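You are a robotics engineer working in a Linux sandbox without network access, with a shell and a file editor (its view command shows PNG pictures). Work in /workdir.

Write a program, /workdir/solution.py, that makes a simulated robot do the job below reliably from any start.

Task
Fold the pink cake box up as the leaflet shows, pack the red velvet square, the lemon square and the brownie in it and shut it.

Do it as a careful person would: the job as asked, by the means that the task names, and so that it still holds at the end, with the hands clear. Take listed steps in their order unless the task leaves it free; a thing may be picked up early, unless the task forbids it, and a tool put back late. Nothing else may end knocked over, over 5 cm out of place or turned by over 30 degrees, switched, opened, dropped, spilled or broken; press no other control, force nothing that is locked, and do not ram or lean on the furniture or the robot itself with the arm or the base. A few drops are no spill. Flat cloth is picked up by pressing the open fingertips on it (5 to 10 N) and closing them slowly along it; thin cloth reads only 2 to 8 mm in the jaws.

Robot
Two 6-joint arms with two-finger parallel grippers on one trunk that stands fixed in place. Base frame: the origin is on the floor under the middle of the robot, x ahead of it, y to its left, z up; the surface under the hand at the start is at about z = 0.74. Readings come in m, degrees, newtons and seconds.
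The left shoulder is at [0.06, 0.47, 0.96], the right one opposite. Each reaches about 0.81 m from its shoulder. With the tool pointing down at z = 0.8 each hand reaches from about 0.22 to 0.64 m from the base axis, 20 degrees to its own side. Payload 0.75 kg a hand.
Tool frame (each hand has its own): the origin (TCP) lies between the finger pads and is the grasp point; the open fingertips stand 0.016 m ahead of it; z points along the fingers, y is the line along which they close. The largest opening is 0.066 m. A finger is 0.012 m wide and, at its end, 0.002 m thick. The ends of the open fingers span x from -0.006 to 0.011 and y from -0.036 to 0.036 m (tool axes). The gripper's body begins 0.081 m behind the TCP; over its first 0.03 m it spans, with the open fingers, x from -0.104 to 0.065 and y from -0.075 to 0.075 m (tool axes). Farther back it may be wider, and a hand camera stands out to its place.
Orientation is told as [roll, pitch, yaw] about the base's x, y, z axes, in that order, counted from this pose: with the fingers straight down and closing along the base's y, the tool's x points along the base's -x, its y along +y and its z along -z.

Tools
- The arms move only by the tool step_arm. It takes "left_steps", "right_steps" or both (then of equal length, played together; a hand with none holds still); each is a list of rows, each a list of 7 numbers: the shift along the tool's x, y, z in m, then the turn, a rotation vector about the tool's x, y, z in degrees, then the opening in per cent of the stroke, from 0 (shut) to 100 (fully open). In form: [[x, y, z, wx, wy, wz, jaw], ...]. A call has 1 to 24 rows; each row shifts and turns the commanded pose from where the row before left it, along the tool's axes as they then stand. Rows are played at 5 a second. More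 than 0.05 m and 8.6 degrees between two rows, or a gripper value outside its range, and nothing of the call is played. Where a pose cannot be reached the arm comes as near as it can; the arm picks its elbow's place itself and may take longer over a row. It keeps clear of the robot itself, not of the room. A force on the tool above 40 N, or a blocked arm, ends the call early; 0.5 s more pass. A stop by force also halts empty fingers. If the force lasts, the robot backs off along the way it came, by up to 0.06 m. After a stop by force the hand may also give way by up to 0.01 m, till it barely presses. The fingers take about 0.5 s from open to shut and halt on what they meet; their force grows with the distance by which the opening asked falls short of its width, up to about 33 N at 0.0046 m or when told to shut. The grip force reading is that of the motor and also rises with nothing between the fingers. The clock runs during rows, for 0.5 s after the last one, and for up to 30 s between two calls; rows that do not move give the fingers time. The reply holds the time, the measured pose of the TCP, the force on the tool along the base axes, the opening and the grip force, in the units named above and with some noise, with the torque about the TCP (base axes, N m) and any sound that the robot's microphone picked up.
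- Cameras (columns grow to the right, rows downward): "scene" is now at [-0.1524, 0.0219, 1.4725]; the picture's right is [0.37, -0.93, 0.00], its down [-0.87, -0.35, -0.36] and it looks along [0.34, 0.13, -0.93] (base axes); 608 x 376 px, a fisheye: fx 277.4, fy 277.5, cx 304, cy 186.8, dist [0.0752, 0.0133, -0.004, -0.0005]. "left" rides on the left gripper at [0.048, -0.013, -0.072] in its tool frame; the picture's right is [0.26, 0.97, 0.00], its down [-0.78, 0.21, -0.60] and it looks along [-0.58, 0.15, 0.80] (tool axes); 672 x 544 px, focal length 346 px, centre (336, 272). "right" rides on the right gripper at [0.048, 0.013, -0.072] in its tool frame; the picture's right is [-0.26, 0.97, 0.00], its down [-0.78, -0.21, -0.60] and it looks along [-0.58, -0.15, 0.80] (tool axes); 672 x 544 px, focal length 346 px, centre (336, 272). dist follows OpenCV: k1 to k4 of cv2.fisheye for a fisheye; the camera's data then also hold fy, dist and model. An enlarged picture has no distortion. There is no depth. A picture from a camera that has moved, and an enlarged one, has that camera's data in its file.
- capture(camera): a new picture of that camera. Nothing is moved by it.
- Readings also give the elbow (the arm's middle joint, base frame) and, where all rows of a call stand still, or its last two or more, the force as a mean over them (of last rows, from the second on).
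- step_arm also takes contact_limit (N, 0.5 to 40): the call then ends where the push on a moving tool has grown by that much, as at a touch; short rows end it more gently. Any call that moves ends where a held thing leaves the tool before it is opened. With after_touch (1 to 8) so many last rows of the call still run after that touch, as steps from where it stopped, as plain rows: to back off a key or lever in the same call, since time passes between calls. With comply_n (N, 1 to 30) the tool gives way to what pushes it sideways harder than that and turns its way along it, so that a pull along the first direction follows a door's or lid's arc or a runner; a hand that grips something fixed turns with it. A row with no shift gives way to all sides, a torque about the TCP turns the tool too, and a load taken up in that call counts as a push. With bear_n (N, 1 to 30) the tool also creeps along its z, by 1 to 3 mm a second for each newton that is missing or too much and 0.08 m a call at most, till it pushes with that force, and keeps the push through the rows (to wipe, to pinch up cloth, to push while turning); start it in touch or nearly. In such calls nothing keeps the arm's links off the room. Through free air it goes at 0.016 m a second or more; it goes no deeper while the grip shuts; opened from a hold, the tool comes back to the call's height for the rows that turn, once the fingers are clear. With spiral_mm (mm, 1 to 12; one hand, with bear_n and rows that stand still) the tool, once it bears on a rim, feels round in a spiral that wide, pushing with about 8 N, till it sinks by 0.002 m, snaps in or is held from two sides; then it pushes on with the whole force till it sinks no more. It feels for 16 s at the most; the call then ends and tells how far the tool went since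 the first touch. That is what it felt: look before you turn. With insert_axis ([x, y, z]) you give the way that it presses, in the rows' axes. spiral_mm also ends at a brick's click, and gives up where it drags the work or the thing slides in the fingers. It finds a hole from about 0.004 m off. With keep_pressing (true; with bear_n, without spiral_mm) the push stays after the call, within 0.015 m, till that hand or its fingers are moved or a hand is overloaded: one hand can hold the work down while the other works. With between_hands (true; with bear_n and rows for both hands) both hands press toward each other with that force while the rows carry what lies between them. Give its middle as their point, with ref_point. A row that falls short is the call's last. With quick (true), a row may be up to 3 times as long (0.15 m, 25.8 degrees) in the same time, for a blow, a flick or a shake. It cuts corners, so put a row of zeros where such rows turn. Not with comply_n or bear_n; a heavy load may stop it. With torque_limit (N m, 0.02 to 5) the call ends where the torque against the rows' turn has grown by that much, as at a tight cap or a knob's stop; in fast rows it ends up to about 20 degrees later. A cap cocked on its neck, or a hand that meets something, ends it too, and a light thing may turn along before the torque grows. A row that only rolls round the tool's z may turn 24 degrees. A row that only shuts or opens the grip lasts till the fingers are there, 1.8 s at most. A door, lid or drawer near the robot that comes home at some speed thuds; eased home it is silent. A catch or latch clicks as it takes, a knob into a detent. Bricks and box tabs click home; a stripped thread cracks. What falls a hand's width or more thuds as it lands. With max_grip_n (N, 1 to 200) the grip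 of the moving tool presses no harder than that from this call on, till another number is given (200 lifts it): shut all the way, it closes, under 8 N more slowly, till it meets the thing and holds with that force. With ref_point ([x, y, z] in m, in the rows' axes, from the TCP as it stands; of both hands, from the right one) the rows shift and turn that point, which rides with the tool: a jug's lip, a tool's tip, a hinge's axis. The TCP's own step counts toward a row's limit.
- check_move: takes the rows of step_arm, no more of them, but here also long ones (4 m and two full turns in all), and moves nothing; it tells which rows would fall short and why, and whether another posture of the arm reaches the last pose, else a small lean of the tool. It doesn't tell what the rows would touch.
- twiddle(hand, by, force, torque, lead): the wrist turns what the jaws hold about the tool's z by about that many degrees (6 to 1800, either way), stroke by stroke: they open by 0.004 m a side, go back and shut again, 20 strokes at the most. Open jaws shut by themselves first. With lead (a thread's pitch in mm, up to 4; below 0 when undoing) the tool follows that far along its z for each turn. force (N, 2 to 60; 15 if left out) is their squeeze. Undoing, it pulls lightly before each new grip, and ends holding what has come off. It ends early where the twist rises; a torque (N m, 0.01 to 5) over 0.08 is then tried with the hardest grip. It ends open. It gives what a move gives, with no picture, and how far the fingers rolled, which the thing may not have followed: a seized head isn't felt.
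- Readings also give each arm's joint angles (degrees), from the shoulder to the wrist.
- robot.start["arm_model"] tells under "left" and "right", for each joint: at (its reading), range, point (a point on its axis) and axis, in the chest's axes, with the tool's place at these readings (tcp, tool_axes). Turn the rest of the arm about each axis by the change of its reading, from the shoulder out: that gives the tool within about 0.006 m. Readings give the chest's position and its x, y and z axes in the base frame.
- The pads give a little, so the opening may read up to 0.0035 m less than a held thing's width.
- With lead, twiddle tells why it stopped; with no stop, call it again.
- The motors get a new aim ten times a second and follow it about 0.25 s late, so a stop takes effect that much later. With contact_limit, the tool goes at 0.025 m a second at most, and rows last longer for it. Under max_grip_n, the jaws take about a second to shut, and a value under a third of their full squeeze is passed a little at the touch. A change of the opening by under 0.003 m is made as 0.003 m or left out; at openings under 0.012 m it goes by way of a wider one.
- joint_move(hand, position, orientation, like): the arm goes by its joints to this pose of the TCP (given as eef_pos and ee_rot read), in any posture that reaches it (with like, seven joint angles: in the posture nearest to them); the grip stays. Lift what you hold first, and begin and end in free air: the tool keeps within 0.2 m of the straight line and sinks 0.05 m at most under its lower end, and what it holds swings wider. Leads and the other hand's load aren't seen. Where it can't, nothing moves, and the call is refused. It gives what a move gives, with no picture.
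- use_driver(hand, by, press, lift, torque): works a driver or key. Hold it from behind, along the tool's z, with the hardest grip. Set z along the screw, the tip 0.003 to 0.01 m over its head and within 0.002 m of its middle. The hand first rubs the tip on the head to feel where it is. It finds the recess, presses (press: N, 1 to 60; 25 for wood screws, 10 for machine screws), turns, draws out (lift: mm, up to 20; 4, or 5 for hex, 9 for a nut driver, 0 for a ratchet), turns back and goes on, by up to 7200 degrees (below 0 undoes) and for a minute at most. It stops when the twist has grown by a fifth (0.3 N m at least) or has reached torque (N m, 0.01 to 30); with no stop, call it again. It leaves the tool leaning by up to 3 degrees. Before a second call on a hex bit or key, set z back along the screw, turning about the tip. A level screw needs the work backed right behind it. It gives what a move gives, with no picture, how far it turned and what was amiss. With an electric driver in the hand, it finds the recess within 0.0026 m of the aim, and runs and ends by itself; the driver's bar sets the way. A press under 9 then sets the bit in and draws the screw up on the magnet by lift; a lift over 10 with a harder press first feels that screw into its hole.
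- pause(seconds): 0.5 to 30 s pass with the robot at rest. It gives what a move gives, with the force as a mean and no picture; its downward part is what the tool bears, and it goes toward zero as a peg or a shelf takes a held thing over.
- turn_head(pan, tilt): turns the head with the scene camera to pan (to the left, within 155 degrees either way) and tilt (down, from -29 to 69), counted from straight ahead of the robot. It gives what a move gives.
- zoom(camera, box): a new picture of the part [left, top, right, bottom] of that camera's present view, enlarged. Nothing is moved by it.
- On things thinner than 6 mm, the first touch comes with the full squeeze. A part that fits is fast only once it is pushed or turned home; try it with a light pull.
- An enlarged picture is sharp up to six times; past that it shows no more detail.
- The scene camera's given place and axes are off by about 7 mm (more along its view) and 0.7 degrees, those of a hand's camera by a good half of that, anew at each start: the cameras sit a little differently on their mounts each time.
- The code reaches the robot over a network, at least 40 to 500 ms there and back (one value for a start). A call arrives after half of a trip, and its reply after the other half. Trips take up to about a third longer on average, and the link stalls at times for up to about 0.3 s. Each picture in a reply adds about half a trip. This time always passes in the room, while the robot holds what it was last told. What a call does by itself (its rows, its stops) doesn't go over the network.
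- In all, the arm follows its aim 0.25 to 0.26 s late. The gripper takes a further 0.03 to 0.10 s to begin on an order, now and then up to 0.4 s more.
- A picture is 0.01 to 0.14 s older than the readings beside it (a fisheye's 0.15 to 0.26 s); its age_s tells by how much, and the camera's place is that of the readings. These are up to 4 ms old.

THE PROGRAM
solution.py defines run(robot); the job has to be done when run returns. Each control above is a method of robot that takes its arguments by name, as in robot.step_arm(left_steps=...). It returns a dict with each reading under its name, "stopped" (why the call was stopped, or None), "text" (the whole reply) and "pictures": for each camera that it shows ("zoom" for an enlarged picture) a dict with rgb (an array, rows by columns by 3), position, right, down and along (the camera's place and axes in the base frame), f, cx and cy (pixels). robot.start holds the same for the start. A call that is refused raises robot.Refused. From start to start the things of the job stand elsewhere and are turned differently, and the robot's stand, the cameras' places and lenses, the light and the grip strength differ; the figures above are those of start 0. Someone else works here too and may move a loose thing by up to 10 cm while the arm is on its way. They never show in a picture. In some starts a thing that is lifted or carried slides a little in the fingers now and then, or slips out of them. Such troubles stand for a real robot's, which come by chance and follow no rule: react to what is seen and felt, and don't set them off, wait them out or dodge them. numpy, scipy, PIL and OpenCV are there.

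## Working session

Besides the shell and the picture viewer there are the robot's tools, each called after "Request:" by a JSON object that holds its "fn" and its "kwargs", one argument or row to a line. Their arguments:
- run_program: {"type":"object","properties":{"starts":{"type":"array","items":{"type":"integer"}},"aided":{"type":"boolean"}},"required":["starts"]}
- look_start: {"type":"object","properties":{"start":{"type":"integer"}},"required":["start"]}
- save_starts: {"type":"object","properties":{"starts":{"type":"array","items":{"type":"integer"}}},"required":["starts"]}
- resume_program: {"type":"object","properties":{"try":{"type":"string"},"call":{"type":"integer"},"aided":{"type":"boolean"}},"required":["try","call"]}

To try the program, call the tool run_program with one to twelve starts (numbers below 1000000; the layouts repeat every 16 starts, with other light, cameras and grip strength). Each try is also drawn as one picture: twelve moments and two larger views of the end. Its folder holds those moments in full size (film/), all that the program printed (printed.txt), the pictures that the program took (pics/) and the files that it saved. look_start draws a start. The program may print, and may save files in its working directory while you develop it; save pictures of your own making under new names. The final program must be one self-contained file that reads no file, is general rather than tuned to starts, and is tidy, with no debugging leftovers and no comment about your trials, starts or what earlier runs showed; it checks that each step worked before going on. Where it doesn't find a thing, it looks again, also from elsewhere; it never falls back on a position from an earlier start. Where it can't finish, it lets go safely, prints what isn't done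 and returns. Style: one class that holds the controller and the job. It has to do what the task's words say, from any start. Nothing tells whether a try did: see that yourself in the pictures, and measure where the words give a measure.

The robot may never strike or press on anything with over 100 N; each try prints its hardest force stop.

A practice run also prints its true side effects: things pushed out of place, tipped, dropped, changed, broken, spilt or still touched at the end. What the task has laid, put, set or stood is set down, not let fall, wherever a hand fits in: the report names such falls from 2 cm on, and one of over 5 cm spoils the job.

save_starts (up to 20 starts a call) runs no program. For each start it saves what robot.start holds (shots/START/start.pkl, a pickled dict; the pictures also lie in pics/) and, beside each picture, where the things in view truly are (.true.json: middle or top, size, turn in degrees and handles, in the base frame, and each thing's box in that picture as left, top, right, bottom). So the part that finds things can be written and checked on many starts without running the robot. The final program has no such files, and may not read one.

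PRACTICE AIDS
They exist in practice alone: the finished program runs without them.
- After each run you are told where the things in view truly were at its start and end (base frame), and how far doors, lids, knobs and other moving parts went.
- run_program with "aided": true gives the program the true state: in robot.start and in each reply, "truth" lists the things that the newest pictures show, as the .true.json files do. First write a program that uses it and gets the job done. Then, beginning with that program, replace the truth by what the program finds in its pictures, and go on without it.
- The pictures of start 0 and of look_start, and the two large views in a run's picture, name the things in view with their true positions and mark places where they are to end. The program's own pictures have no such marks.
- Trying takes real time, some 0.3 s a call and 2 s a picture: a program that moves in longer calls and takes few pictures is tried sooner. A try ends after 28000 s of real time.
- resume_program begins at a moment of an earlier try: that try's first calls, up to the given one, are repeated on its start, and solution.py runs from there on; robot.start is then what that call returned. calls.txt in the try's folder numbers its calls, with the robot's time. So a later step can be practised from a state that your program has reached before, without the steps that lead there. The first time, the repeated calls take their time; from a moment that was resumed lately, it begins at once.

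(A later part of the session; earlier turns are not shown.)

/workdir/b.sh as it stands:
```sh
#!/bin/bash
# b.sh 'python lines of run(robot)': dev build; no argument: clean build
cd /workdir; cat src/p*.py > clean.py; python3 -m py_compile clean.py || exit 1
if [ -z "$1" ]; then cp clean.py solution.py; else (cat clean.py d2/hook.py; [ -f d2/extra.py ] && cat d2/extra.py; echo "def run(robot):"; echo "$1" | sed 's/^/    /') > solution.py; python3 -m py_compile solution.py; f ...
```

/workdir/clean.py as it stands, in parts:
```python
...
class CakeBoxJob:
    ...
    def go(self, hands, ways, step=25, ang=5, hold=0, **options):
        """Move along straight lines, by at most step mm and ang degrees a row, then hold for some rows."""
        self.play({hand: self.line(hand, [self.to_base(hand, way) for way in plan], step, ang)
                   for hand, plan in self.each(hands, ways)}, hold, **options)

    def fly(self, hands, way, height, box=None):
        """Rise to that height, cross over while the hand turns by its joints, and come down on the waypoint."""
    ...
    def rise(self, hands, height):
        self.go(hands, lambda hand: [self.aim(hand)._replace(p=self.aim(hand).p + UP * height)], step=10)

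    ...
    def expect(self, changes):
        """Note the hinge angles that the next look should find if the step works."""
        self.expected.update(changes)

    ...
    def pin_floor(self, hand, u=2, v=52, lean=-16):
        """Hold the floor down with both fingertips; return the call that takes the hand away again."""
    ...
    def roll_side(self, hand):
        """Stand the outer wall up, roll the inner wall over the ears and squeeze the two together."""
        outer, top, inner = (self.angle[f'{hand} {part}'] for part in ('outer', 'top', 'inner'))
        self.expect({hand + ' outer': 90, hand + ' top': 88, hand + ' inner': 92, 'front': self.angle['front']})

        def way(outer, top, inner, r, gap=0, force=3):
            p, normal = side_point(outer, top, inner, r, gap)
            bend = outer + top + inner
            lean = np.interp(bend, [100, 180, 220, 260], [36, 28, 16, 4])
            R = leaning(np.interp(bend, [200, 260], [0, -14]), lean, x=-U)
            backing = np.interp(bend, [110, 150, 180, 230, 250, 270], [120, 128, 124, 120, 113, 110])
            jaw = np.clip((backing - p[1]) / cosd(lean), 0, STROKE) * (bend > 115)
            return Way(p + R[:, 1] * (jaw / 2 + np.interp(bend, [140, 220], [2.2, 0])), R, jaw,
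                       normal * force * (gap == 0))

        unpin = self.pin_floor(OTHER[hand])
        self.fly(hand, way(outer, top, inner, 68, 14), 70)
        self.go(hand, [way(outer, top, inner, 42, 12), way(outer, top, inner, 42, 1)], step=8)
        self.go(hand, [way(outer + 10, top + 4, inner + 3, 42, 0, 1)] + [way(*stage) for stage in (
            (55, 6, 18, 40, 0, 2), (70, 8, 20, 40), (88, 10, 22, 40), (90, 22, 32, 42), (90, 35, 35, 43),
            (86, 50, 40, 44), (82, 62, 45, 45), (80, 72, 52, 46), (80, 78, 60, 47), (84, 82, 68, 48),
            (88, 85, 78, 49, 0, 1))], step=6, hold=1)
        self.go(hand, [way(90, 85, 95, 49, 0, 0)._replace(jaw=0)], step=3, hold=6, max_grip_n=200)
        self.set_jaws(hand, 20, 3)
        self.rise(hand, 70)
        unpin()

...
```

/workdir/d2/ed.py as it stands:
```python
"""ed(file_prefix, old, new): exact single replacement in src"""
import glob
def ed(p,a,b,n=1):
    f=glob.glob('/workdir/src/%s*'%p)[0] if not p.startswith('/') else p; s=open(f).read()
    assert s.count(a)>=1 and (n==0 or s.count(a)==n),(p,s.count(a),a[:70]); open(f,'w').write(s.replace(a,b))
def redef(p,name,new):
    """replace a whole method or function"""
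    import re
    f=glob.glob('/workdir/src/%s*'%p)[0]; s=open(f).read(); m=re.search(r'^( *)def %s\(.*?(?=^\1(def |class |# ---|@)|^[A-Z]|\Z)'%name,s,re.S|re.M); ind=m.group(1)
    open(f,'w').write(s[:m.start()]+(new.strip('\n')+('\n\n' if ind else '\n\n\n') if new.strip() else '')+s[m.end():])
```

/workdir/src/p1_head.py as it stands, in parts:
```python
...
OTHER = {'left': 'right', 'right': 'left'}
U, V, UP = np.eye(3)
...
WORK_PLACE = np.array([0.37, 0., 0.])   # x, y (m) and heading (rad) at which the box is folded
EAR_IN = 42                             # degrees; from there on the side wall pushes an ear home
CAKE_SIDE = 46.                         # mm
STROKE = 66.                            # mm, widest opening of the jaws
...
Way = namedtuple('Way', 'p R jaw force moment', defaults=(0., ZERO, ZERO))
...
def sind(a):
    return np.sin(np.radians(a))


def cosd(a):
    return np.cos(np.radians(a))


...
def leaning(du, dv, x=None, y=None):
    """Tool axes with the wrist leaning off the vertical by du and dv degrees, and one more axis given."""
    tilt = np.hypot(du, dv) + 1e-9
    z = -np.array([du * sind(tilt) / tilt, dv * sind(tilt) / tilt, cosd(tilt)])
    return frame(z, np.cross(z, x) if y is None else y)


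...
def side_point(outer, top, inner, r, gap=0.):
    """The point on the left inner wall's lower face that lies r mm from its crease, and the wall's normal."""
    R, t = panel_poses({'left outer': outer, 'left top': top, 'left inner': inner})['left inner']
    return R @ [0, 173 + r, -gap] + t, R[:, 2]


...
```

Request:
{"fn": "resume_program", "kwargs": {
  "try": "072_start2",
  "call": 301,
  "aided": true
}}

```text
start 2: the program ran to its end; ended at 667 s after 43 calls; force stops 0; side effects: none; picture: runs/073_start2/film.png
truly, at the start (base frame, m): pink cake box middle [0.331, 0.067, 0.741], turned -70.0 degrees; red velvet square middle [0.415, 0.312, 0.755], turned -31.0 degrees; pink cake box inside top [0.335, 0.068, 0.743], turned -70.0 degrees; lemon square middle [0.556, 0.323, 0.754], turned -55.0 degrees; brownie middle [0.433, -0.281, 0.752], turned 74.0 degrees; pink cake box right front ear middle [0.306, -0.074, 0.741], turned to -0.0 degrees (shut 90.0, open 0.0); pink cake box front wall middle [0.263, 0.042, 0.741], turned to -0.0 degrees (shut 90.0, open 0.0); pink cake box right outer wall middle [0.377, -0.063, 0.741], turned to -0.0 degrees (shut 90.0, open 0.0); pink cake box right wall top middle [0.388, -0.093, 0.741], turned to -0.0 degrees (shut 90.0, open 0.0); pink cake box left lid wing middle [0.427, 0.226, 0.741], turned to 0.0 degrees (shut 90.0, open 0.0); pink cake box left back ear middle [0.356, 0.207, 0.741], turned to 0.0 degrees (shut 90.0, open 0.0); pink cake box right inner wall middle [0.399, -0.123, 0.741], turned to -0.0 degrees (shut 90.0, open 0.0); pink cake box left inner wall middle [0.263, 0.256, 0.741], turned to -0.0 degrees (shut 90.0, open 0.0); pink cake box left wall top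 middle [0.274, 0.227, 0.741], turned to -0.0 degrees (shut 90.0, open 0.0); pink cake box right back ear middle [0.44, -0.026, 0.741], turned to 0.0 degrees (shut 90.0, open 0.0); pink cake box left outer wall middle [0.285, 0.196, 0.741], turned to -0.0 degrees (shut 90.0, open 0.0)
truly, at the end (base frame, m): pink cake box middle [0.362, -0.032, 0.741], turned -89.0 degrees; red velvet square middle [0.415, 0.312, 0.755], turned -31.0 degrees; pink cake box inside top [0.366, -0.032, 0.743], turned -89.0 degrees; lemon square middle [0.556, 0.323, 0.754], turned -55.0 degrees; brownie middle [0.433, -0.281, 0.752], turned 74.0 degrees; butter cube middle [0.315, -0.433, 0.757], turned -85.0 degrees; butter plate middle [0.315, -0.46, 0.744], turned -90.0 degrees; butter cube middle [0.315, -0.487, 0.757], turned -94.0 degrees; creaming paddle middle [0.445, -0.46, 0.786], turned 0.0 degrees; push pop lid middle [0.43, 0.473, 0.754], turned -90.0 degrees; pink cake box right lid wing middle [0.44, -0.149, 0.836], turned to 4.8 degrees (shut 90.0, open 0.0); push pop lid middle [0.52, 0.473, 0.754], turned -90.0 degrees; pink cake box right wall top middle [0.363, -0.138, 0.799], turned to 94.2 degrees (shut 90.0, open 0.0); swirl-topped sponge middle [0.437, 0.572, 0.766], turned -90.0 degrees; pink cake box right front ear middle [0.32, -0.138, 0.775], turned to 88.8 degrees (shut 90.0, open 0.0); pink cake box right outer wall middle [0.363, -0.141, 0.771], turned to 89.1 degrees (shut 90.0, open 0.0)
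truly, parts that move: pink cake box right front ear turns from 90 (shut) to 0 (open) degrees: -0 at the start, -2 to 130.3 on the way, 88.8 at the end; pink cake box front wall turns from 90 (shut) to 0 (open) degrees: -0 at the start, -0 to 122.3 on the way, 57.3 at the end; pink cake box right outer wall turns from 90 (shut) to 0 (open) degrees: -0 at the start, -0.1 to 90.1 on the way, 89.1 at the end; pink cake box right wall top turns from 90 (shut) to 0 (open) degrees: -0 at the start, -1.4 to 94.3 on the way, 94.2 at the end; pink cake box left lid wing turns from 90 (shut) to 0 (open) degrees: 0 at the start, 0 to 0.1 on the way, 0.1 at the end; pink cake box left back ear turns from 90 (shut) to 0 (open) degrees: 0 at the start, -23.5 to 131.3 on the way, 70.6 at the end; pink cake box right inner wall turns from 90 (shut) to 0 (open) degrees: -0 at the start, -0 to 109.1 on the way, 85 at the end; pink cake box left inner wall turns from 90 (shut) to 0 (open) degrees: -0 at the start, -0 to 140.5 on the way, 77.8 at the end
   L804.0  | Ri85 F57 Rbe89 B70 Rw5 Lfe71 | d-2,-1,0 t0 r-2,-2,1 F-5,-7,5 o26
   L806.0  | | d-2,-1,0 t0 r-1,1,-1 F0,-1,25 o26
   L1021.0  | Lt2 Lo33 | d-2,-1,0 t0 l0,0,-1 F-1,3,-5 o0 r-1,1,-1 F1,-1,25 o26
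   L1022.0  | Lo45 | d-2,-1,0 t0 l-1,-1,-2 F0,0,-8 o0 r-1,1,-1 F1,-1,25 o26
   L1022.1  | Li21 Lt4 Lo55 | d-2,-1,0 t0 l-2,-3,0 F0,1,-8 o0 r-1,1,-1 F0,-1,25 o26
   L1022.2  | Li24 Lt6 Lo70 | d-2,-1,0 t0 l-1,-4,3 F-9,8,2 o0 r-1,1,-1 F0,-2,25 o26
   L1022.3  | Li31 Lt10 Lo83 | d-2,-1,0 t0 l-2,-3,3 F-8,10,4 o38 r-1,1,-1 F0,-2,25 o26
   L1022.4  | Li38 Lt14 Lo90 Lbe89 Lfe89 | d-2,-1,0 t0 l-2,-1,1 F-7,8,5 o64 r-1,1,-1 F1,-2,25 o26
   L1022.5  | Li56 | d-2,-1,0 t0 l-1,0,-1 F-8,8,5 o64 r-1,1,-1 F0,-2,25 o26
   L1022.6  | Li79 Lo87 Lfe87 | d-2,-1,0 t0 l-1,2,-2 F-8,8,5 o64 r-1,1,-1 F0,-2,24 o26
   L1022.7  | Li99 Lbe88 | d-2,-1,0 t0 l0,4,-3 F-10,9,5 o64 r-1,1,-1 F1,-1,24 o26
   L1022.8  | Lt12 Li119 Lo81 Lbe85 Lfe84 | d-2,-1,0 t0 l3,6,-3 F-9,9,5 o56 r-1,1,-1 F1,-1,25 o26
   L1022.9  | Lo87 Li132 Lt9 Lbe88 Lfe87 | d-2,-1,0 t0 l2,4,-1 F-10,8,4 o50 r-1,1,-1 F1,-2,25 o26
   L1022.10  | Lo90 Li140 Lt15 Lbe90 Lfe90 | d-2,-1,0 t0 l3,5,-1 F-7,7,5 o42 r-1,1,-1 F0,-1,25 o26
   L1022.11  | Li138 Lt21 | d-2,-1,0 t0 l3,-1,5 F-7,8,6 o28 r-1,1,-1 F0,-2,24 o26
   L1026.0  | Li124 Lt54 | d-2,-1,0 t0 l3,-2,4 F0,1,4 o10 r-1,0,-1 F0,-2,24 o26
   L552.0  | Lt50 | d-2,0,0 t0 l1,0,1 F3,-3,4 o21 r-1,0,-1 F0,-2,23 o26
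   L559.0  | Li78 Lt25 Lbe71 Lo52 Lfe71 | d-3,0,0 t0 l-1,0,-3 F2,-4,-7 o21 r-1,0,-1 F1,-2,24 o26
   L807.0  | | d-2,-1,0 t0 l0,0,-1 F0,-1,-5 o21 r0,-3,1 F8,7,-4 o26
#344 roll_side l | Lo48? Lt57? Li53? | -1,-25,1 ERR[ 3.1  1.5 -0.4] 
NOT DONE: dev limit 
end #344 sim 667s real 71s cpu 2s
```

```bash
cd /workdir
python3 - <<'E'
exec(open('d2/ed.py').read())
ed('p4',"""            (55, 6, 18, 40, 0, 2), (70, 8, 20, 40), (88, 10, 22, 40), (90, 22, 32, 42), (90, 35, 35, 43),
            (86, 50, 40, 44), (82, 62, 45, 45), (80, 72, 52, 46), (80, 78, 60, 47), (84, 82, 68, 48),
            (88, 85, 78, 49, 0, 1))]""","""            (55, 6, 18, 40, 0, 2), (70, 8, 20, 32), (85, 10, 22, 20), (90, 20, 25, 15, 0, 6), (90, 40, 28, 15, 0, 8),
            (90, 60, 30, 15, 0, 8), (90, 80, 32, 15, 0, 8), (88, 80, 42, 28, 0, 5), (84, 80, 52, 42),
            (82, 80, 60, 47), (84, 82, 68, 48), (88, 85, 78, 49, 0, 1))]""")
E
python3 d2/mock.py roll_side | tail -5; ./b.sh "s=begin(robot,'072_start2/301'); s.limit=2; s.watch('roll_side',13,at=(0,110,50),half=36); play(s,'lock_sides','lock_sides')"
```

```text
   roll_side:1026 hands 13, L flap 6
   roll_side:1027 hands 15, L flap 6
   roll_side:1028 hands 14
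   roll_side:1029 hands 14
rows 320
```

Request:
{"fn": "resume_program", "kwargs": {
  "try": "072_start2",
  "call": 301,
  "aided": true
}}

```text
start 2: the program ran to its end; ended at 708 s after 75 calls; force stops 1, the hardest at 40 N; side effects: none; picture: runs/074_start2/film.png
truly, at the start (base frame, m): pink cake box middle [0.331, 0.067, 0.741], turned -70.0 degrees; red velvet square middle [0.415, 0.312, 0.755], turned -31.0 degrees; pink cake box inside top [0.335, 0.068, 0.743], turned -70.0 degrees; lemon square middle [0.556, 0.323, 0.754], turned -55.0 degrees; brownie middle [0.433, -0.281, 0.752], turned 74.0 degrees; pink cake box right front ear middle [0.306, -0.074, 0.741], turned to -0.0 degrees (shut 90.0, open 0.0); pink cake box front wall middle [0.263, 0.042, 0.741], turned to -0.0 degrees (shut 90.0, open 0.0); pink cake box right outer wall middle [0.377, -0.063, 0.741], turned to -0.0 degrees (shut 90.0, open 0.0); pink cake box right wall top middle [0.388, -0.093, 0.741], turned to -0.0 degrees (shut 90.0, open 0.0); pink cake box left lid wing middle [0.427, 0.226, 0.741], turned to 0.0 degrees (shut 90.0, open 0.0); pink cake box left back ear middle [0.356, 0.207, 0.741], turned to 0.0 degrees (shut 90.0, open 0.0); pink cake box right inner wall middle [0.399, -0.123, 0.741], turned to -0.0 degrees (shut 90.0, open 0.0); pink cake box left inner wall middle [0.263, 0.256, 0.741], turned to -0.0 degrees (shut 90.0, open 0.0); pink cake box left wall top middle [0.274, 0.227, 0.741], turned to -0.0 degrees (shut 90.0, open 0.0); pink cake box right back ear middle [0.44, -0.026, 0.741], turned to 0.0 degrees (shut 90.0, open 0.0); pink cake box left outer wall middle [0.285, 0.196, 0.741], turned to -0.0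 degrees (shut 90.0, open 0.0)
truly, at the end (base frame, m): pink cake box middle [0.361, -0.035, 0.741], turned -89.0 degrees; red velvet square middle [0.415, 0.312, 0.755], turned -31.0 degrees; pink cake box inside top [0.365, -0.035, 0.743], turned -89.0 degrees; lemon square middle [0.556, 0.323, 0.754], turned -55.0 degrees; brownie middle [0.433, -0.281, 0.752], turned 74.0 degrees; butter cube middle [0.315, -0.433, 0.757], turned -85.0 degrees; butter plate middle [0.315, -0.46, 0.744], turned -90.0 degrees; butter cube middle [0.315, -0.487, 0.757], turned -94.0 degrees; creaming paddle middle [0.445, -0.46, 0.786], turned 0.0 degrees; push pop lid middle [0.43, 0.473, 0.754], turned -90.0 degrees; pink cake box right lid wing middle [0.44, -0.151, 0.836], turned to 4.8 degrees (shut 90.0, open 0.0); pink cake box right wall top middle [0.363, -0.141, 0.799], turned to 94.2 degrees (shut 90.0, open 0.0); push pop lid middle [0.52, 0.473, 0.754], turned -90.0 degrees; pink cake box right front ear middle [0.322, -0.141, 0.775], turned to 88.9 degrees (shut 90.0, open 0.0); swirl-topped sponge middle [0.437, 0.572, 0.766], turned -90.0 degrees; pink cake box right outer wall middle [0.363, -0.144, 0.771], turned to 89.1 degrees (shut 90.0, open 0.0)
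truly, parts that move: pink cake box right front ear turns from 90 (shut) to 0 (open) degrees: -0 at the start, -0 to 88.9 on the way, 88.9 at the end; pink cake box front wall turns from 90 (shut) to 0 (open) degrees: -0 at the start, -0 to 61.1 on the way, 61.1 at the end; pink cake box right outer wall turns from 90 (shut) to 0 (open) degrees: -0 at the start, -0 to 89.1 on the way, 89.1 at the end; pink cake box right wall top turns from 90 (shut) to 0 (open) degrees: -0 at the start, -0 to 94.3 on the way, 94.2 at the end; pink cake box left lid wing turns from 90 (shut) to 0 (open) degrees: 0 at the start, 0 to 0.1 on the way, 0.1 at the end; pink cake box left back ear turns from 90 (shut) to 0 (open) degrees: 0 at the start, 0 to 89.9 on the way, 66.1 at the end; pink cake box right inner wall turns from 90 (shut) to 0 (open) degrees: -0 at the start, -0 to 85.1 on the way, 85.1 at the end; pink cake box left inner wall turns from 90 (shut) to 0 (open) degrees: -0 at the start, -0 to 101.7 on the way, 51.5 at the end
 o26
   L1022.2  | Li24 Lt7 Lo69 Lbe80 | d-2,-1,0 t0 l-2,-4,3 F-7,9,3 o0 r-1,1,-1 F0,-3,23 o26
   L1022.3  | Lo85 Lbe87 Lfe86 | d-2,-1,0 t0 l-2,-3,2 F-8,7,4 o20 r-1,1,-1 F0,-2,23 o26
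   L1022.4  | Lt12 Li32 Lo90 Lbe90 Lfe90 | d-2,-1,0 t0 l-5,-5,2 F-7,9,6 o35 r-1,1,-1 F0,-4,24 o26
   L1022.5  | Lt41 Li39 Lo87 Lbe88 Lfe87 | d-2,-1,0 t0 l-4,-1,-3 F-5,7,7 o44 r-1,1,-1 F1,-3,24 o26
   L1022.6  | Lt83 Lo80 Li36 Lbe85 Lfe83 | d-2,-1,0 t0 l-4,8,-9 F-8,8,7 o44 r-1,1,-1 F1,-3,24 o26
   L1022.7  | Lt78 Li47 | d-2,-1,0 t0 l-3,8,-2 F-13,7,12 o40 r-1,1,-1 F1,-3,22 o26
   L1022.8  | Lt81 Lo85 Li60 Lbe87 Lfe86 | d-2,-1,0 t0 l3,9,-4 F-7,7,6 o46 r-1,1,-1 F2,0,25 o26
   L1022.9  | Lt88 Li56 | d-2,-1,0 t0 l3,7,-2 F-8,8,6 o49 r-1,1,-1 F4,0,25 o26
   L1022.10  | Lo87 Lt91 | d-2,-1,0 t0 l4,5,0 F-3,4,6 o49 r-1,1,-1 F3,0,23 o26
   L1022.11  | Li60 Lt100 Lfe88 | d-2,-1,0 t0 l4,7,-1 F-8,9,4 o42 r-1,1,-1 F2,0,24 o26
   L1022.12  | | d-2,-1,0 t0 l3,-1,4 F-6,7,5 o28 r-1,1,-1 F1,0,23 o26
   L1026.0  | Li70 Lt93 | d-3,0,0 t0 l3,-7,8 F3,-4,8 o20 r-1,0,-1 F1,0,23 o26
   L552.0  | | d-3,0,0 t0 l3,-7,8 F4,-8,8 o20 r-1,0,-1 F1,0,22 o26
   L559.0  | Lt72 Li102 Lo89 Lbe89 | d-4,0,1 t0 l0,2,-4 F0,0,-8 o20 r-2,0,-1 F2,0,23 o26
   L807.0  | Li54 Lt55 Lbe69 Lo49 Lfe71 | d-4,0,1 t0 l-1,0,-2 F1,0,-7 o20 r0,0,-1 F8,7,-4 o26
#346 roll_side l | Lo50? Lt56? Li59? | -4,-24,2 
   L804.0  | | d-1,-1,0 t0 r0,-2,2 F-5,-7,5 o26
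   L806.0  | | d-1,-1,0 t0 r-1,-1,-1 F0,-5,24 o26
   L1021.0  | Li57 Lt62 Lo47 | d-1,-1,0 t0 l0,1,2 F0,1,7 o26 r-1,-1,-1 F0,-3,24 o26
   L1022.0  | Li26 Lt88 Lo52 Lbe70 Lfe81 | d-1,-1,0 t0 l1,-3,15 F-16,15,20 o36 r-1,-1,-1 F1,-3,24 o26
   L1022.1  | Li50 Lt55 Lo43 Lbe66 | d-1,-1,0 t0 l-2,-3,0 F8,-8,-6 o0 r-1,-1,-1 F1,-3,25 o26
   L1022.2  | | d-1,-1,0 t0 l-4,-4,2 F-9,7,1 o0 r-1,-1,-1 F1,-4,24 o26
   L1022.3  | Lfe69 | d-1,-1,0 t0 l-3,-3,0 F-9,8,2 o20 r-1,-1,-1 F0,-2,24 o26
   L1022.4  | Li58 Lt60 | d-1,-1,0 t0 l-7,-3,-2 F-7,7,4 o35 r-1,-1,-1 F1,-3,25 o26
   L1022.5  | Li48 Lt71 Lo37 | d-1,-1,0 t0 l-7,-2,4 F-15,14,17 o42 r-1,-1,-1 F2,0,23 o26
   L1022.6  | Li39 Lt80 Lfe63 Lo33 F59 | d-1,-1,0 t0 l-6,3,7 F-21,20,27 o42 r-1,-1,-1 F2,-2,23 o26
roll_side: the arm was stopped: stopped in row 2 (left hand): the force on the tool passed its limit at 40 N (the readings are from after the stop); the commanded pose is now the measured one
#376 roll_side l STOP#370(stopped in row 2 (left hand)) | F60 Lfe69? Lo38? Lt70? Li38? Rbe88? | -3,-28,1 
NOT DONE: dev limit 
end #376 sim 707s real 111s cpu 3s
```

```bash
cd /workdir && python3 - <<'E'
exec(open('d2/ed.py').read())
redef('p4','roll_side','''
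    def roll_side(self, hand):
        """Stand the outer wall up, roll the inner wall over the ears and squeeze the two together."""
        outer, top, inner = (self.angle[f'{hand} {part}'] for part in ('outer', 'top', 'inner'))
        self.expect({hand + ' outer': 90, hand + ' top': 88, hand + ' inner': 92, 'front': self.angle['front']})

        def way(outer, top, inner, r, force=3, gap=0):
            """One finger on the inner wall; once that has turned over, the other backs the outer wall."""
            p, normal = side_point(outer, top, inner, r, gap)
            bend = outer + top + inner
            lean = min(np.interp(bend, [100, 180, 220, 250], [36, 26, 14, 2]) + max(0, 80 - outer) * (bend > 125), 42)
            R = leaning(np.interp(bend, [200, 260], [0, -14]), lean, x=-U)
            outward = np.array([0, sind(outer), -cosd(outer)])
            slack = np.interp(bend, [120, 180, 270], [12, 4, 1.4]) + gap
            jaw = np.clip(((108 * V - p) @ outward + slack) / (R[:, 1] @ outward), 0, STROKE) * (bend > 125)
            return Way(p + R[:, 1] * (jaw / 2 + np.interp(bend, [140, 220], [2.2, 0])), R, jaw, normal * force)

        if top + inner < 70:
            # A push close to the creases breaks the top one too; else the inner one would take all the bend.
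            stages = [(outer, top, inner, 68, 0, 14), (outer, top, inner, 42, 0, 12), (outer, top, inner, 42, 0, 1),
                      (outer + 10, top + 4, inner + 3, 42, 1), (max(55, outer + 10), 6, 20, 40, 2), (70, 8, 22, 32),
                      (85, 10, 24, 20), (90, 20, 26, 15, 6), (90, 38, 28, 15, 7), (90, T1, 30, 16, 6),
                      (88, T1 + 3, 36, 32, 4), (86, T1 + 6, 42, 50)]
        else:
            half = (top + inner) / 2
            stages = [(outer, half, half, 46, 0, 14), (outer, half, half, 46, 0, 4),
                      ((outer + 85) / 2, half, half, 48, 1), (85, half, half, 50, 1)]
        home = way(90, 72, 108, 39, 0)._replace(jaw=0)
        unpin = self.pin_floor(OTHER[hand])
        self.fly(hand, way(*stages[0]), 90)
        self.go(hand, [way(*stage) for stage in stages[1:] + [(85, 62, 65, 49), (86, 66, 80, 46), (88, 70, 92, 43, 2)]],
                step=6, hold=1)
        self.go(hand, [home], step=3, hold=6, max_grip_n=200)
        self.go(hand, [home._replace(p=home.p - 9 * UP, force=-14 * UP)], step=2, hold=3, max_grip_n=GD)
        self.go(hand, [home._replace(p=home.p - 7 * UP, jaw=22)], hold=3)
        self.rise(hand, 70)
        unpin()
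''')
E
sed -i 's/^EAR_IN = 42/T1=52; GD=10\nEAR_IN = 42/' src/p1_head.py
python3 d2/mock.py roll_side | tail -5; ./b.sh "s=begin(robot,'072_start2/301'); s.limit=2; s.watch('roll_side',7,at=(0,110,50),half=36); play(s,'lock_sides','lock_sides')"
```

```text
   roll_side:1037 hands 10, L flap 0
   roll_side:1038 hands 11, L flap 1
   roll_side:1039 hands 10, L flap 1
   roll_side:1040 hands 11
rows 342
```

Request:
{"fn": "resume_program", "kwargs": {
  "try": "072_start2",
  "call": 301,
  "aided": true
}}

```text
start 2: the program crashed; ended at 683 s after 44 calls; force stops 0; side effects: cake box is still touched; picture: runs/075_start2/film.png
truly, at the start (base frame, m): pink cake box middle [0.331, 0.067, 0.741], turned -70.0 degrees; red velvet square middle [0.415, 0.312, 0.755], turned -31.0 degrees; pink cake box inside top [0.335, 0.068, 0.743], turned -70.0 degrees; lemon square middle [0.556, 0.323, 0.754], turned -55.0 degrees; brownie middle [0.433, -0.281, 0.752], turned 74.0 degrees; pink cake box right front ear middle [0.306, -0.074, 0.741], turned to -0.0 degrees (shut 90.0, open 0.0); pink cake box front wall middle [0.263, 0.042, 0.741], turned to -0.0 degrees (shut 90.0, open 0.0); pink cake box right outer wall middle [0.377, -0.063, 0.741], turned to -0.0 degrees (shut 90.0, open 0.0); pink cake box right wall top middle [0.388, -0.093, 0.741], turned to -0.0 degrees (shut 90.0, open 0.0); pink cake box left lid wing middle [0.427, 0.226, 0.741], turned to 0.0 degrees (shut 90.0, open 0.0); pink cake box left back ear middle [0.356, 0.207, 0.741], turned to 0.0 degrees (shut 90.0, open 0.0); pink cake box right inner wall middle [0.399, -0.123, 0.741], turned to -0.0 degrees (shut 90.0, open 0.0); pink cake box left inner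 wall middle [0.263, 0.256, 0.741], turned to -0.0 degrees (shut 90.0, open 0.0); pink cake box left wall top middle [0.274, 0.227, 0.741], turned to -0.0 degrees (shut 90.0, open 0.0); pink cake box right back ear middle [0.44, -0.026, 0.741], turned to 0.0 degrees (shut 90.0, open 0.0); pink cake box left outer wall middle [0.285, 0.196, 0.741], turned to -0.0 degrees (shut 90.0, open 0.0)
truly, at the end (base frame, m): pink cake box middle [0.36, -0.031, 0.741], turned -89.0 degrees; red velvet square middle [0.415, 0.312, 0.755], turned -31.0 degrees; pink cake box inside top [0.364, -0.031, 0.743], turned -89.0 degrees; lemon square middle [0.556, 0.323, 0.754], turned -55.0 degrees; brownie middle [0.433, -0.281, 0.752], turned 74.0 degrees; pink cake box left wall top middle [0.357, 0.114, 0.789], turned to 54.5 degrees (shut 90.0, open 0.0); pink cake box left inner wall middle [0.357, 0.09, 0.807], turned to 43.6 degrees (shut 90.0, open 0.0); pink cake box right inner wall middle [0.363, -0.133, 0.771], turned to 85.0 degrees (shut 90.0, open 0.0); pink cake box left outer wall middle [0.357, 0.096, 0.764], turned to 49.2 degrees (shut 90.0, open 0.0); pink cake box left back ear middle [0.395, 0.082, 0.773], turned to 69.1 degrees (shut 90.0, open 0.0); pink cake box right back ear middle [0.399, -0.135, 0.774], turned to 89.0 degrees (shut 90.0, open 0.0); pink cake box left front ear middle [0.314, 0.079, 0.774], turned to 71.3 degrees (shut 90.0, open 0.0); pink cake box front wall middle [0.301, -0.032, 0.766], turned to 57.1 degrees (shut 90.0, open 0.0); pink cake box back wall middle [0.415, -0.03, 0.769], turned to 69.5 degrees (shut 90.0, open 0.0); pink cake box left lid wing middle [0.436, 0.089, 0.835], turned to 0.1 degrees (shut 90.0, open 0.0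); pink cake box lid middle [0.439, -0.029, 0.836], turned to 0.6 degrees (shut 90.0, open 0.0)
truly, parts that move: pink cake box right front ear turns from 90 (shut) to 0 (open) degrees: -0 at the start, -0 to 88.8 on the way, 88.8 at the end; pink cake box front wall turns from 90 (shut) to 0 (open) degrees: -0 at the start, -0 to 57.1 on the way, 57.1 at the end; pink cake box right outer wall turns from 90 (shut) to 0 (open) degrees: -0 at the start, -0 to 89.1 on the way, 89.1 at the end; pink cake box right wall top turns from 90 (shut) to 0 (open) degrees: -0 at the start, -0 to 94.3 on the way, 94.2 at the end; pink cake box left lid wing turns from 90 (shut) to 0 (open) degrees: 0 at the start, 0 to 0.1 on the way, 0.1 at the end; pink cake box left back ear turns from 90 (shut) to 0 (open) degrees: 0 at the start, 0 to 104 on the way, 69.1 at the end; pink cake box right inner wall turns from 90 (shut) to 0 (open) degrees: -0 at the start, -0 to 85 on the way, 85 at the end; pink cake box left inner wall turns from 90 (shut) to 0 (open) degrees: -0 at the start, -0 to 80.2 on the way, 43.6 at the end
", line 1418, in play
    for f in steps[names.index(first) if first else 0:names.index(last)+1 if last else None]: f(); s.mark()
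                                                                                              ~^^
  File "solution.py", line 1283, in lock_sides
    self.ensure('the side walls are not locked', self.next_for_sides, 18)
    ~~~~~~~~~~~^^^^^^^^^^^^^^^^^^^^^^^^^^^^^^^^^^^^^^^^^^^^^^^^^^^^^^^^^^
  File "solution.py", line 1195, in ensure
    self.attempt(*action)
    ~~~~~~~~~~~~^^^^^^^^^
  File "solution.py", line 1378, in attempt
    super().attempt(action,*a); s.mark()
    ~~~~~~~~~~~~~~~^^^^^^^^^^^
  File "solution.py", line 1183, in attempt
    action(*arguments)
    ~~~~~~^^^^^^^^^^^^
  File "solution.py", line 1394, in g
    try: return f(*a)
                ~^^^^
  File "solution.py", line 1034, in roll_side
    self.go(hand, [way(*stage) for stage in stages[1:] + [(85, 62, 65, 49), (86, 66, 80, 46), (88, 70, 92, 43, 2)]],
    ~~~~~~~^^^^^^^^^^^^^^^^^^^^^^^^^^^^^^^^^^^^^^^^^^^^^^^^^^^^^^^^^^^^^^^^^^^^^^^^^^^^^^^^^^^^^^^^^^^^^^^^^^^^^^^^^
            step=6, hold=1)
            ^^^^^^^^^^^^^^^
  File "solution.py", line 1391, in go
    plain_go(hands,ways if n==1 else ways[len(ways)*k//n:len(ways)*(k+1)//n],*a,**kw); s.peek('L%d.%d'%(sys._getframe(1).f_lineno,k),**view)
    ~~~~~~~~^^^^^^^^^^^^^^^^^^^^^^^^^^^^^^^^^^^^^^^^^^^^^^^^^^^^^^^^^^^^^^^^^^^^^^^^^
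  File "solution.py", line 511, in go
    self.play({hand: self.line(hand, [self.to_base(hand, way) for way in plan], step, ang)
    ~~~~~~~~~^^^^^^^^^^^^^^^^^^^^^^^^^^^^^^^^^^^^^^^^^^^^^^^^^^^^^^^^^^^^^^^^^^^^^^^^^^^^^
               for hand, plan in self.each(hands, ways)}, hold, **options)
               ^^^^^^^^^^^^^^^^^^^^^^^^^^^^^^^^^^^^^^^^^^^^^^^^^^^^^^^^^^^
  File "solution.py", line 1354, in play
    super().play(paths,hold,**kw)
    ~~~~~~~~~~~~^^^^^^^^^^^^^^^^^
  File "solution.py", line 474, in play
    self.reply = self.robot.step_arm(**{hand + '_steps': r[k:k + 24] for hand, r in rows.items()}, **options)
                 ~~~~~~~~~~~~~~~~~~~^^^^^^^^^^^^^^^^^^^^^^^^^^^^^^^^^^^^^^^^^^^^^^^^^^^^^^^^^^^^^^^^^^^^^^^^^
  File "solution.py", line 1344, in f
    c.n+=1; r=getattr(c.r,k)(**kw)
              ~~~~~~~~~~~~~~^^^^^^
           ~~~~~~~~~~~~^^
Refused: the rows must be a list of 1 to 24 entries
```

```bash
cd /workdir; cat runs/075_start2/printed.txt | tail -60; wc -l src/*.py; cat b.sh
```

```text
   L560.0  | Li44 Lt56 Lbe70 Lo51 Lfe71 | d-4,1,1 t0 l-1,1,-4 F0,-1,-8 o22 r-2,0,-1 F0,-1,23 o26
   L808.0  | | d-4,0,1 t0 l-1,1,-2 F1,-4,-6 o22 r-1,-1,0 F7,9,-4 o26
#334 roll_side l | Lo51? Lt54? Li50? | -4,-24,2 
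   L805.0  | | d-2,-1,0 t0 r-2,-3,1 F-7,-9,4 o26
   L807.0  | | d-2,-1,0 t0 r-1,1,-1 F-1,-7,21 o26
end #345 sim 682s real 78s cpu 1s
Traceback (most recent call last):
  File "solution.py", line 1422, in run
    s=begin(robot,'072_start2/301'); s.limit=2; s.watch('roll_side',7,at=(0,110,50),half=36); play(s,'lock_sides','lock_sides')
                                                                                              ~~~~^^^^^^^^^^^^^^^^^^^^^^^^^^^^^
  File "solution.py", line 1418, in play
    for f in steps[names.index(first) if first else 0:names.index(last)+1 if last else None]: f(); s.mark()
                                                                                              ~^^
  File "solution.py", line 1283, in lock_sides
    self.ensure('the side walls are not locked', self.next_for_sides, 18)
    ~~~~~~~~~~~^^^^^^^^^^^^^^^^^^^^^^^^^^^^^^^^^^^^^^^^^^^^^^^^^^^^^^^^^^
  File "solution.py", line 1195, in ensure
    self.attempt(*action)
    ~~~~~~~~~~~~^^^^^^^^^
  File "solution.py", line 1378, in attempt
    super().attempt(action,*a); s.mark()
    ~~~~~~~~~~~~~~~^^^^^^^^^^^
  File "solution.py", line 1183, in attempt
    action(*arguments)
    ~~~~~~^^^^^^^^^^^^
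  File "solution.py", line 1394, in g
    try: return f(*a)
                ~^^^^
  File "solution.py", line 1034, in roll_side
    self.go(hand, [way(*stage) for stage in stages[1:] + [(85, 62, 65, 49), (86, 66, 80, 46), (88, 70, 92, 43, 2)]],
    ~~~~~~~^^^^^^^^^^^^^^^^^^^^^^^^^^^^^^^^^^^^^^^^^^^^^^^^^^^^^^^^^^^^^^^^^^^^^^^^^^^^^^^^^^^^^^^^^^^^^^^^^^^^^^^^^
  File "solution.py", line 1391, in go
    plain_go(hands,ways if n==1 else ways[len(ways)*k//n:len(ways)*(k+1)//n],*a,**kw); s.peek('L%d.%d'%(sys._getframe(1).f_lineno,k),**view)
    ~~~~~~~~^^^^^^^^^^^^^^^^^^^^^^^^^^^^^^^^^^^^^^^^^^^^^^^^^^^^^^^^^^^^^^^^^^^^^^^^^
  File "solution.py", line 511, in go
    self.play({hand: self.line(hand, [self.to_base(hand, way) for way in plan], step, ang)
    ~~~~~~~~~^^^^^^^^^^^^^^^^^^^^^^^^^^^^^^^^^^^^^^^^^^^^^^^^^^^^^^^^^^^^^^^^^^^^^^^^^^^^^
  File "solution.py", line 1354, in play
    super().play(paths,hold,**kw)
    ~~~~~~~~~~~~^^^^^^^^^^^^^^^^^
  File "solution.py", line 474, in play
    self.reply = self.robot.step_arm(**{hand + '_steps': r[k:k + 24] for hand, r in rows.items()}, **options)
                 ~~~~~~~~~~~~~~~~~~~^^^^^^^^^^^^^^^^^^^^^^^^^^^^^^^^^^^^^^^^^^^^^^^^^^^^^^^^^^^^^^^^^^^^^^^^^
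  File "solution.py", line 1344, in f
    c.n+=1; r=getattr(c.r,k)(**kw)
              ~~~~~~~~~~~~~~^^^^^^
Refused: the rows must be a list of 1 to 24 entries
  311 src/p1_head.py
  262 src/p2_arm.py
  202 src/p3_eyes.py
  394 src/p4_fold.py
    8 src/p5_cakes.py
  128 src/p6_job.py
 1305 total
#!/bin/bash
# b.sh 'python lines of run(robot)': dev build; no argument: clean build
cd /workdir; cat src/p*.py > clean.py; python3 -m py_compile clean.py || exit 1
if [ -z "$1" ]; then cp clean.py solution.py; else (cat clean.py d2/hook.py; [ -f d2/extra.py ] && cat d2/extra.py; echo "def run(robot):"; echo "$1" | sed 's/^/    /') > solution.py; python3 -m py_compile solution.py; fi
```

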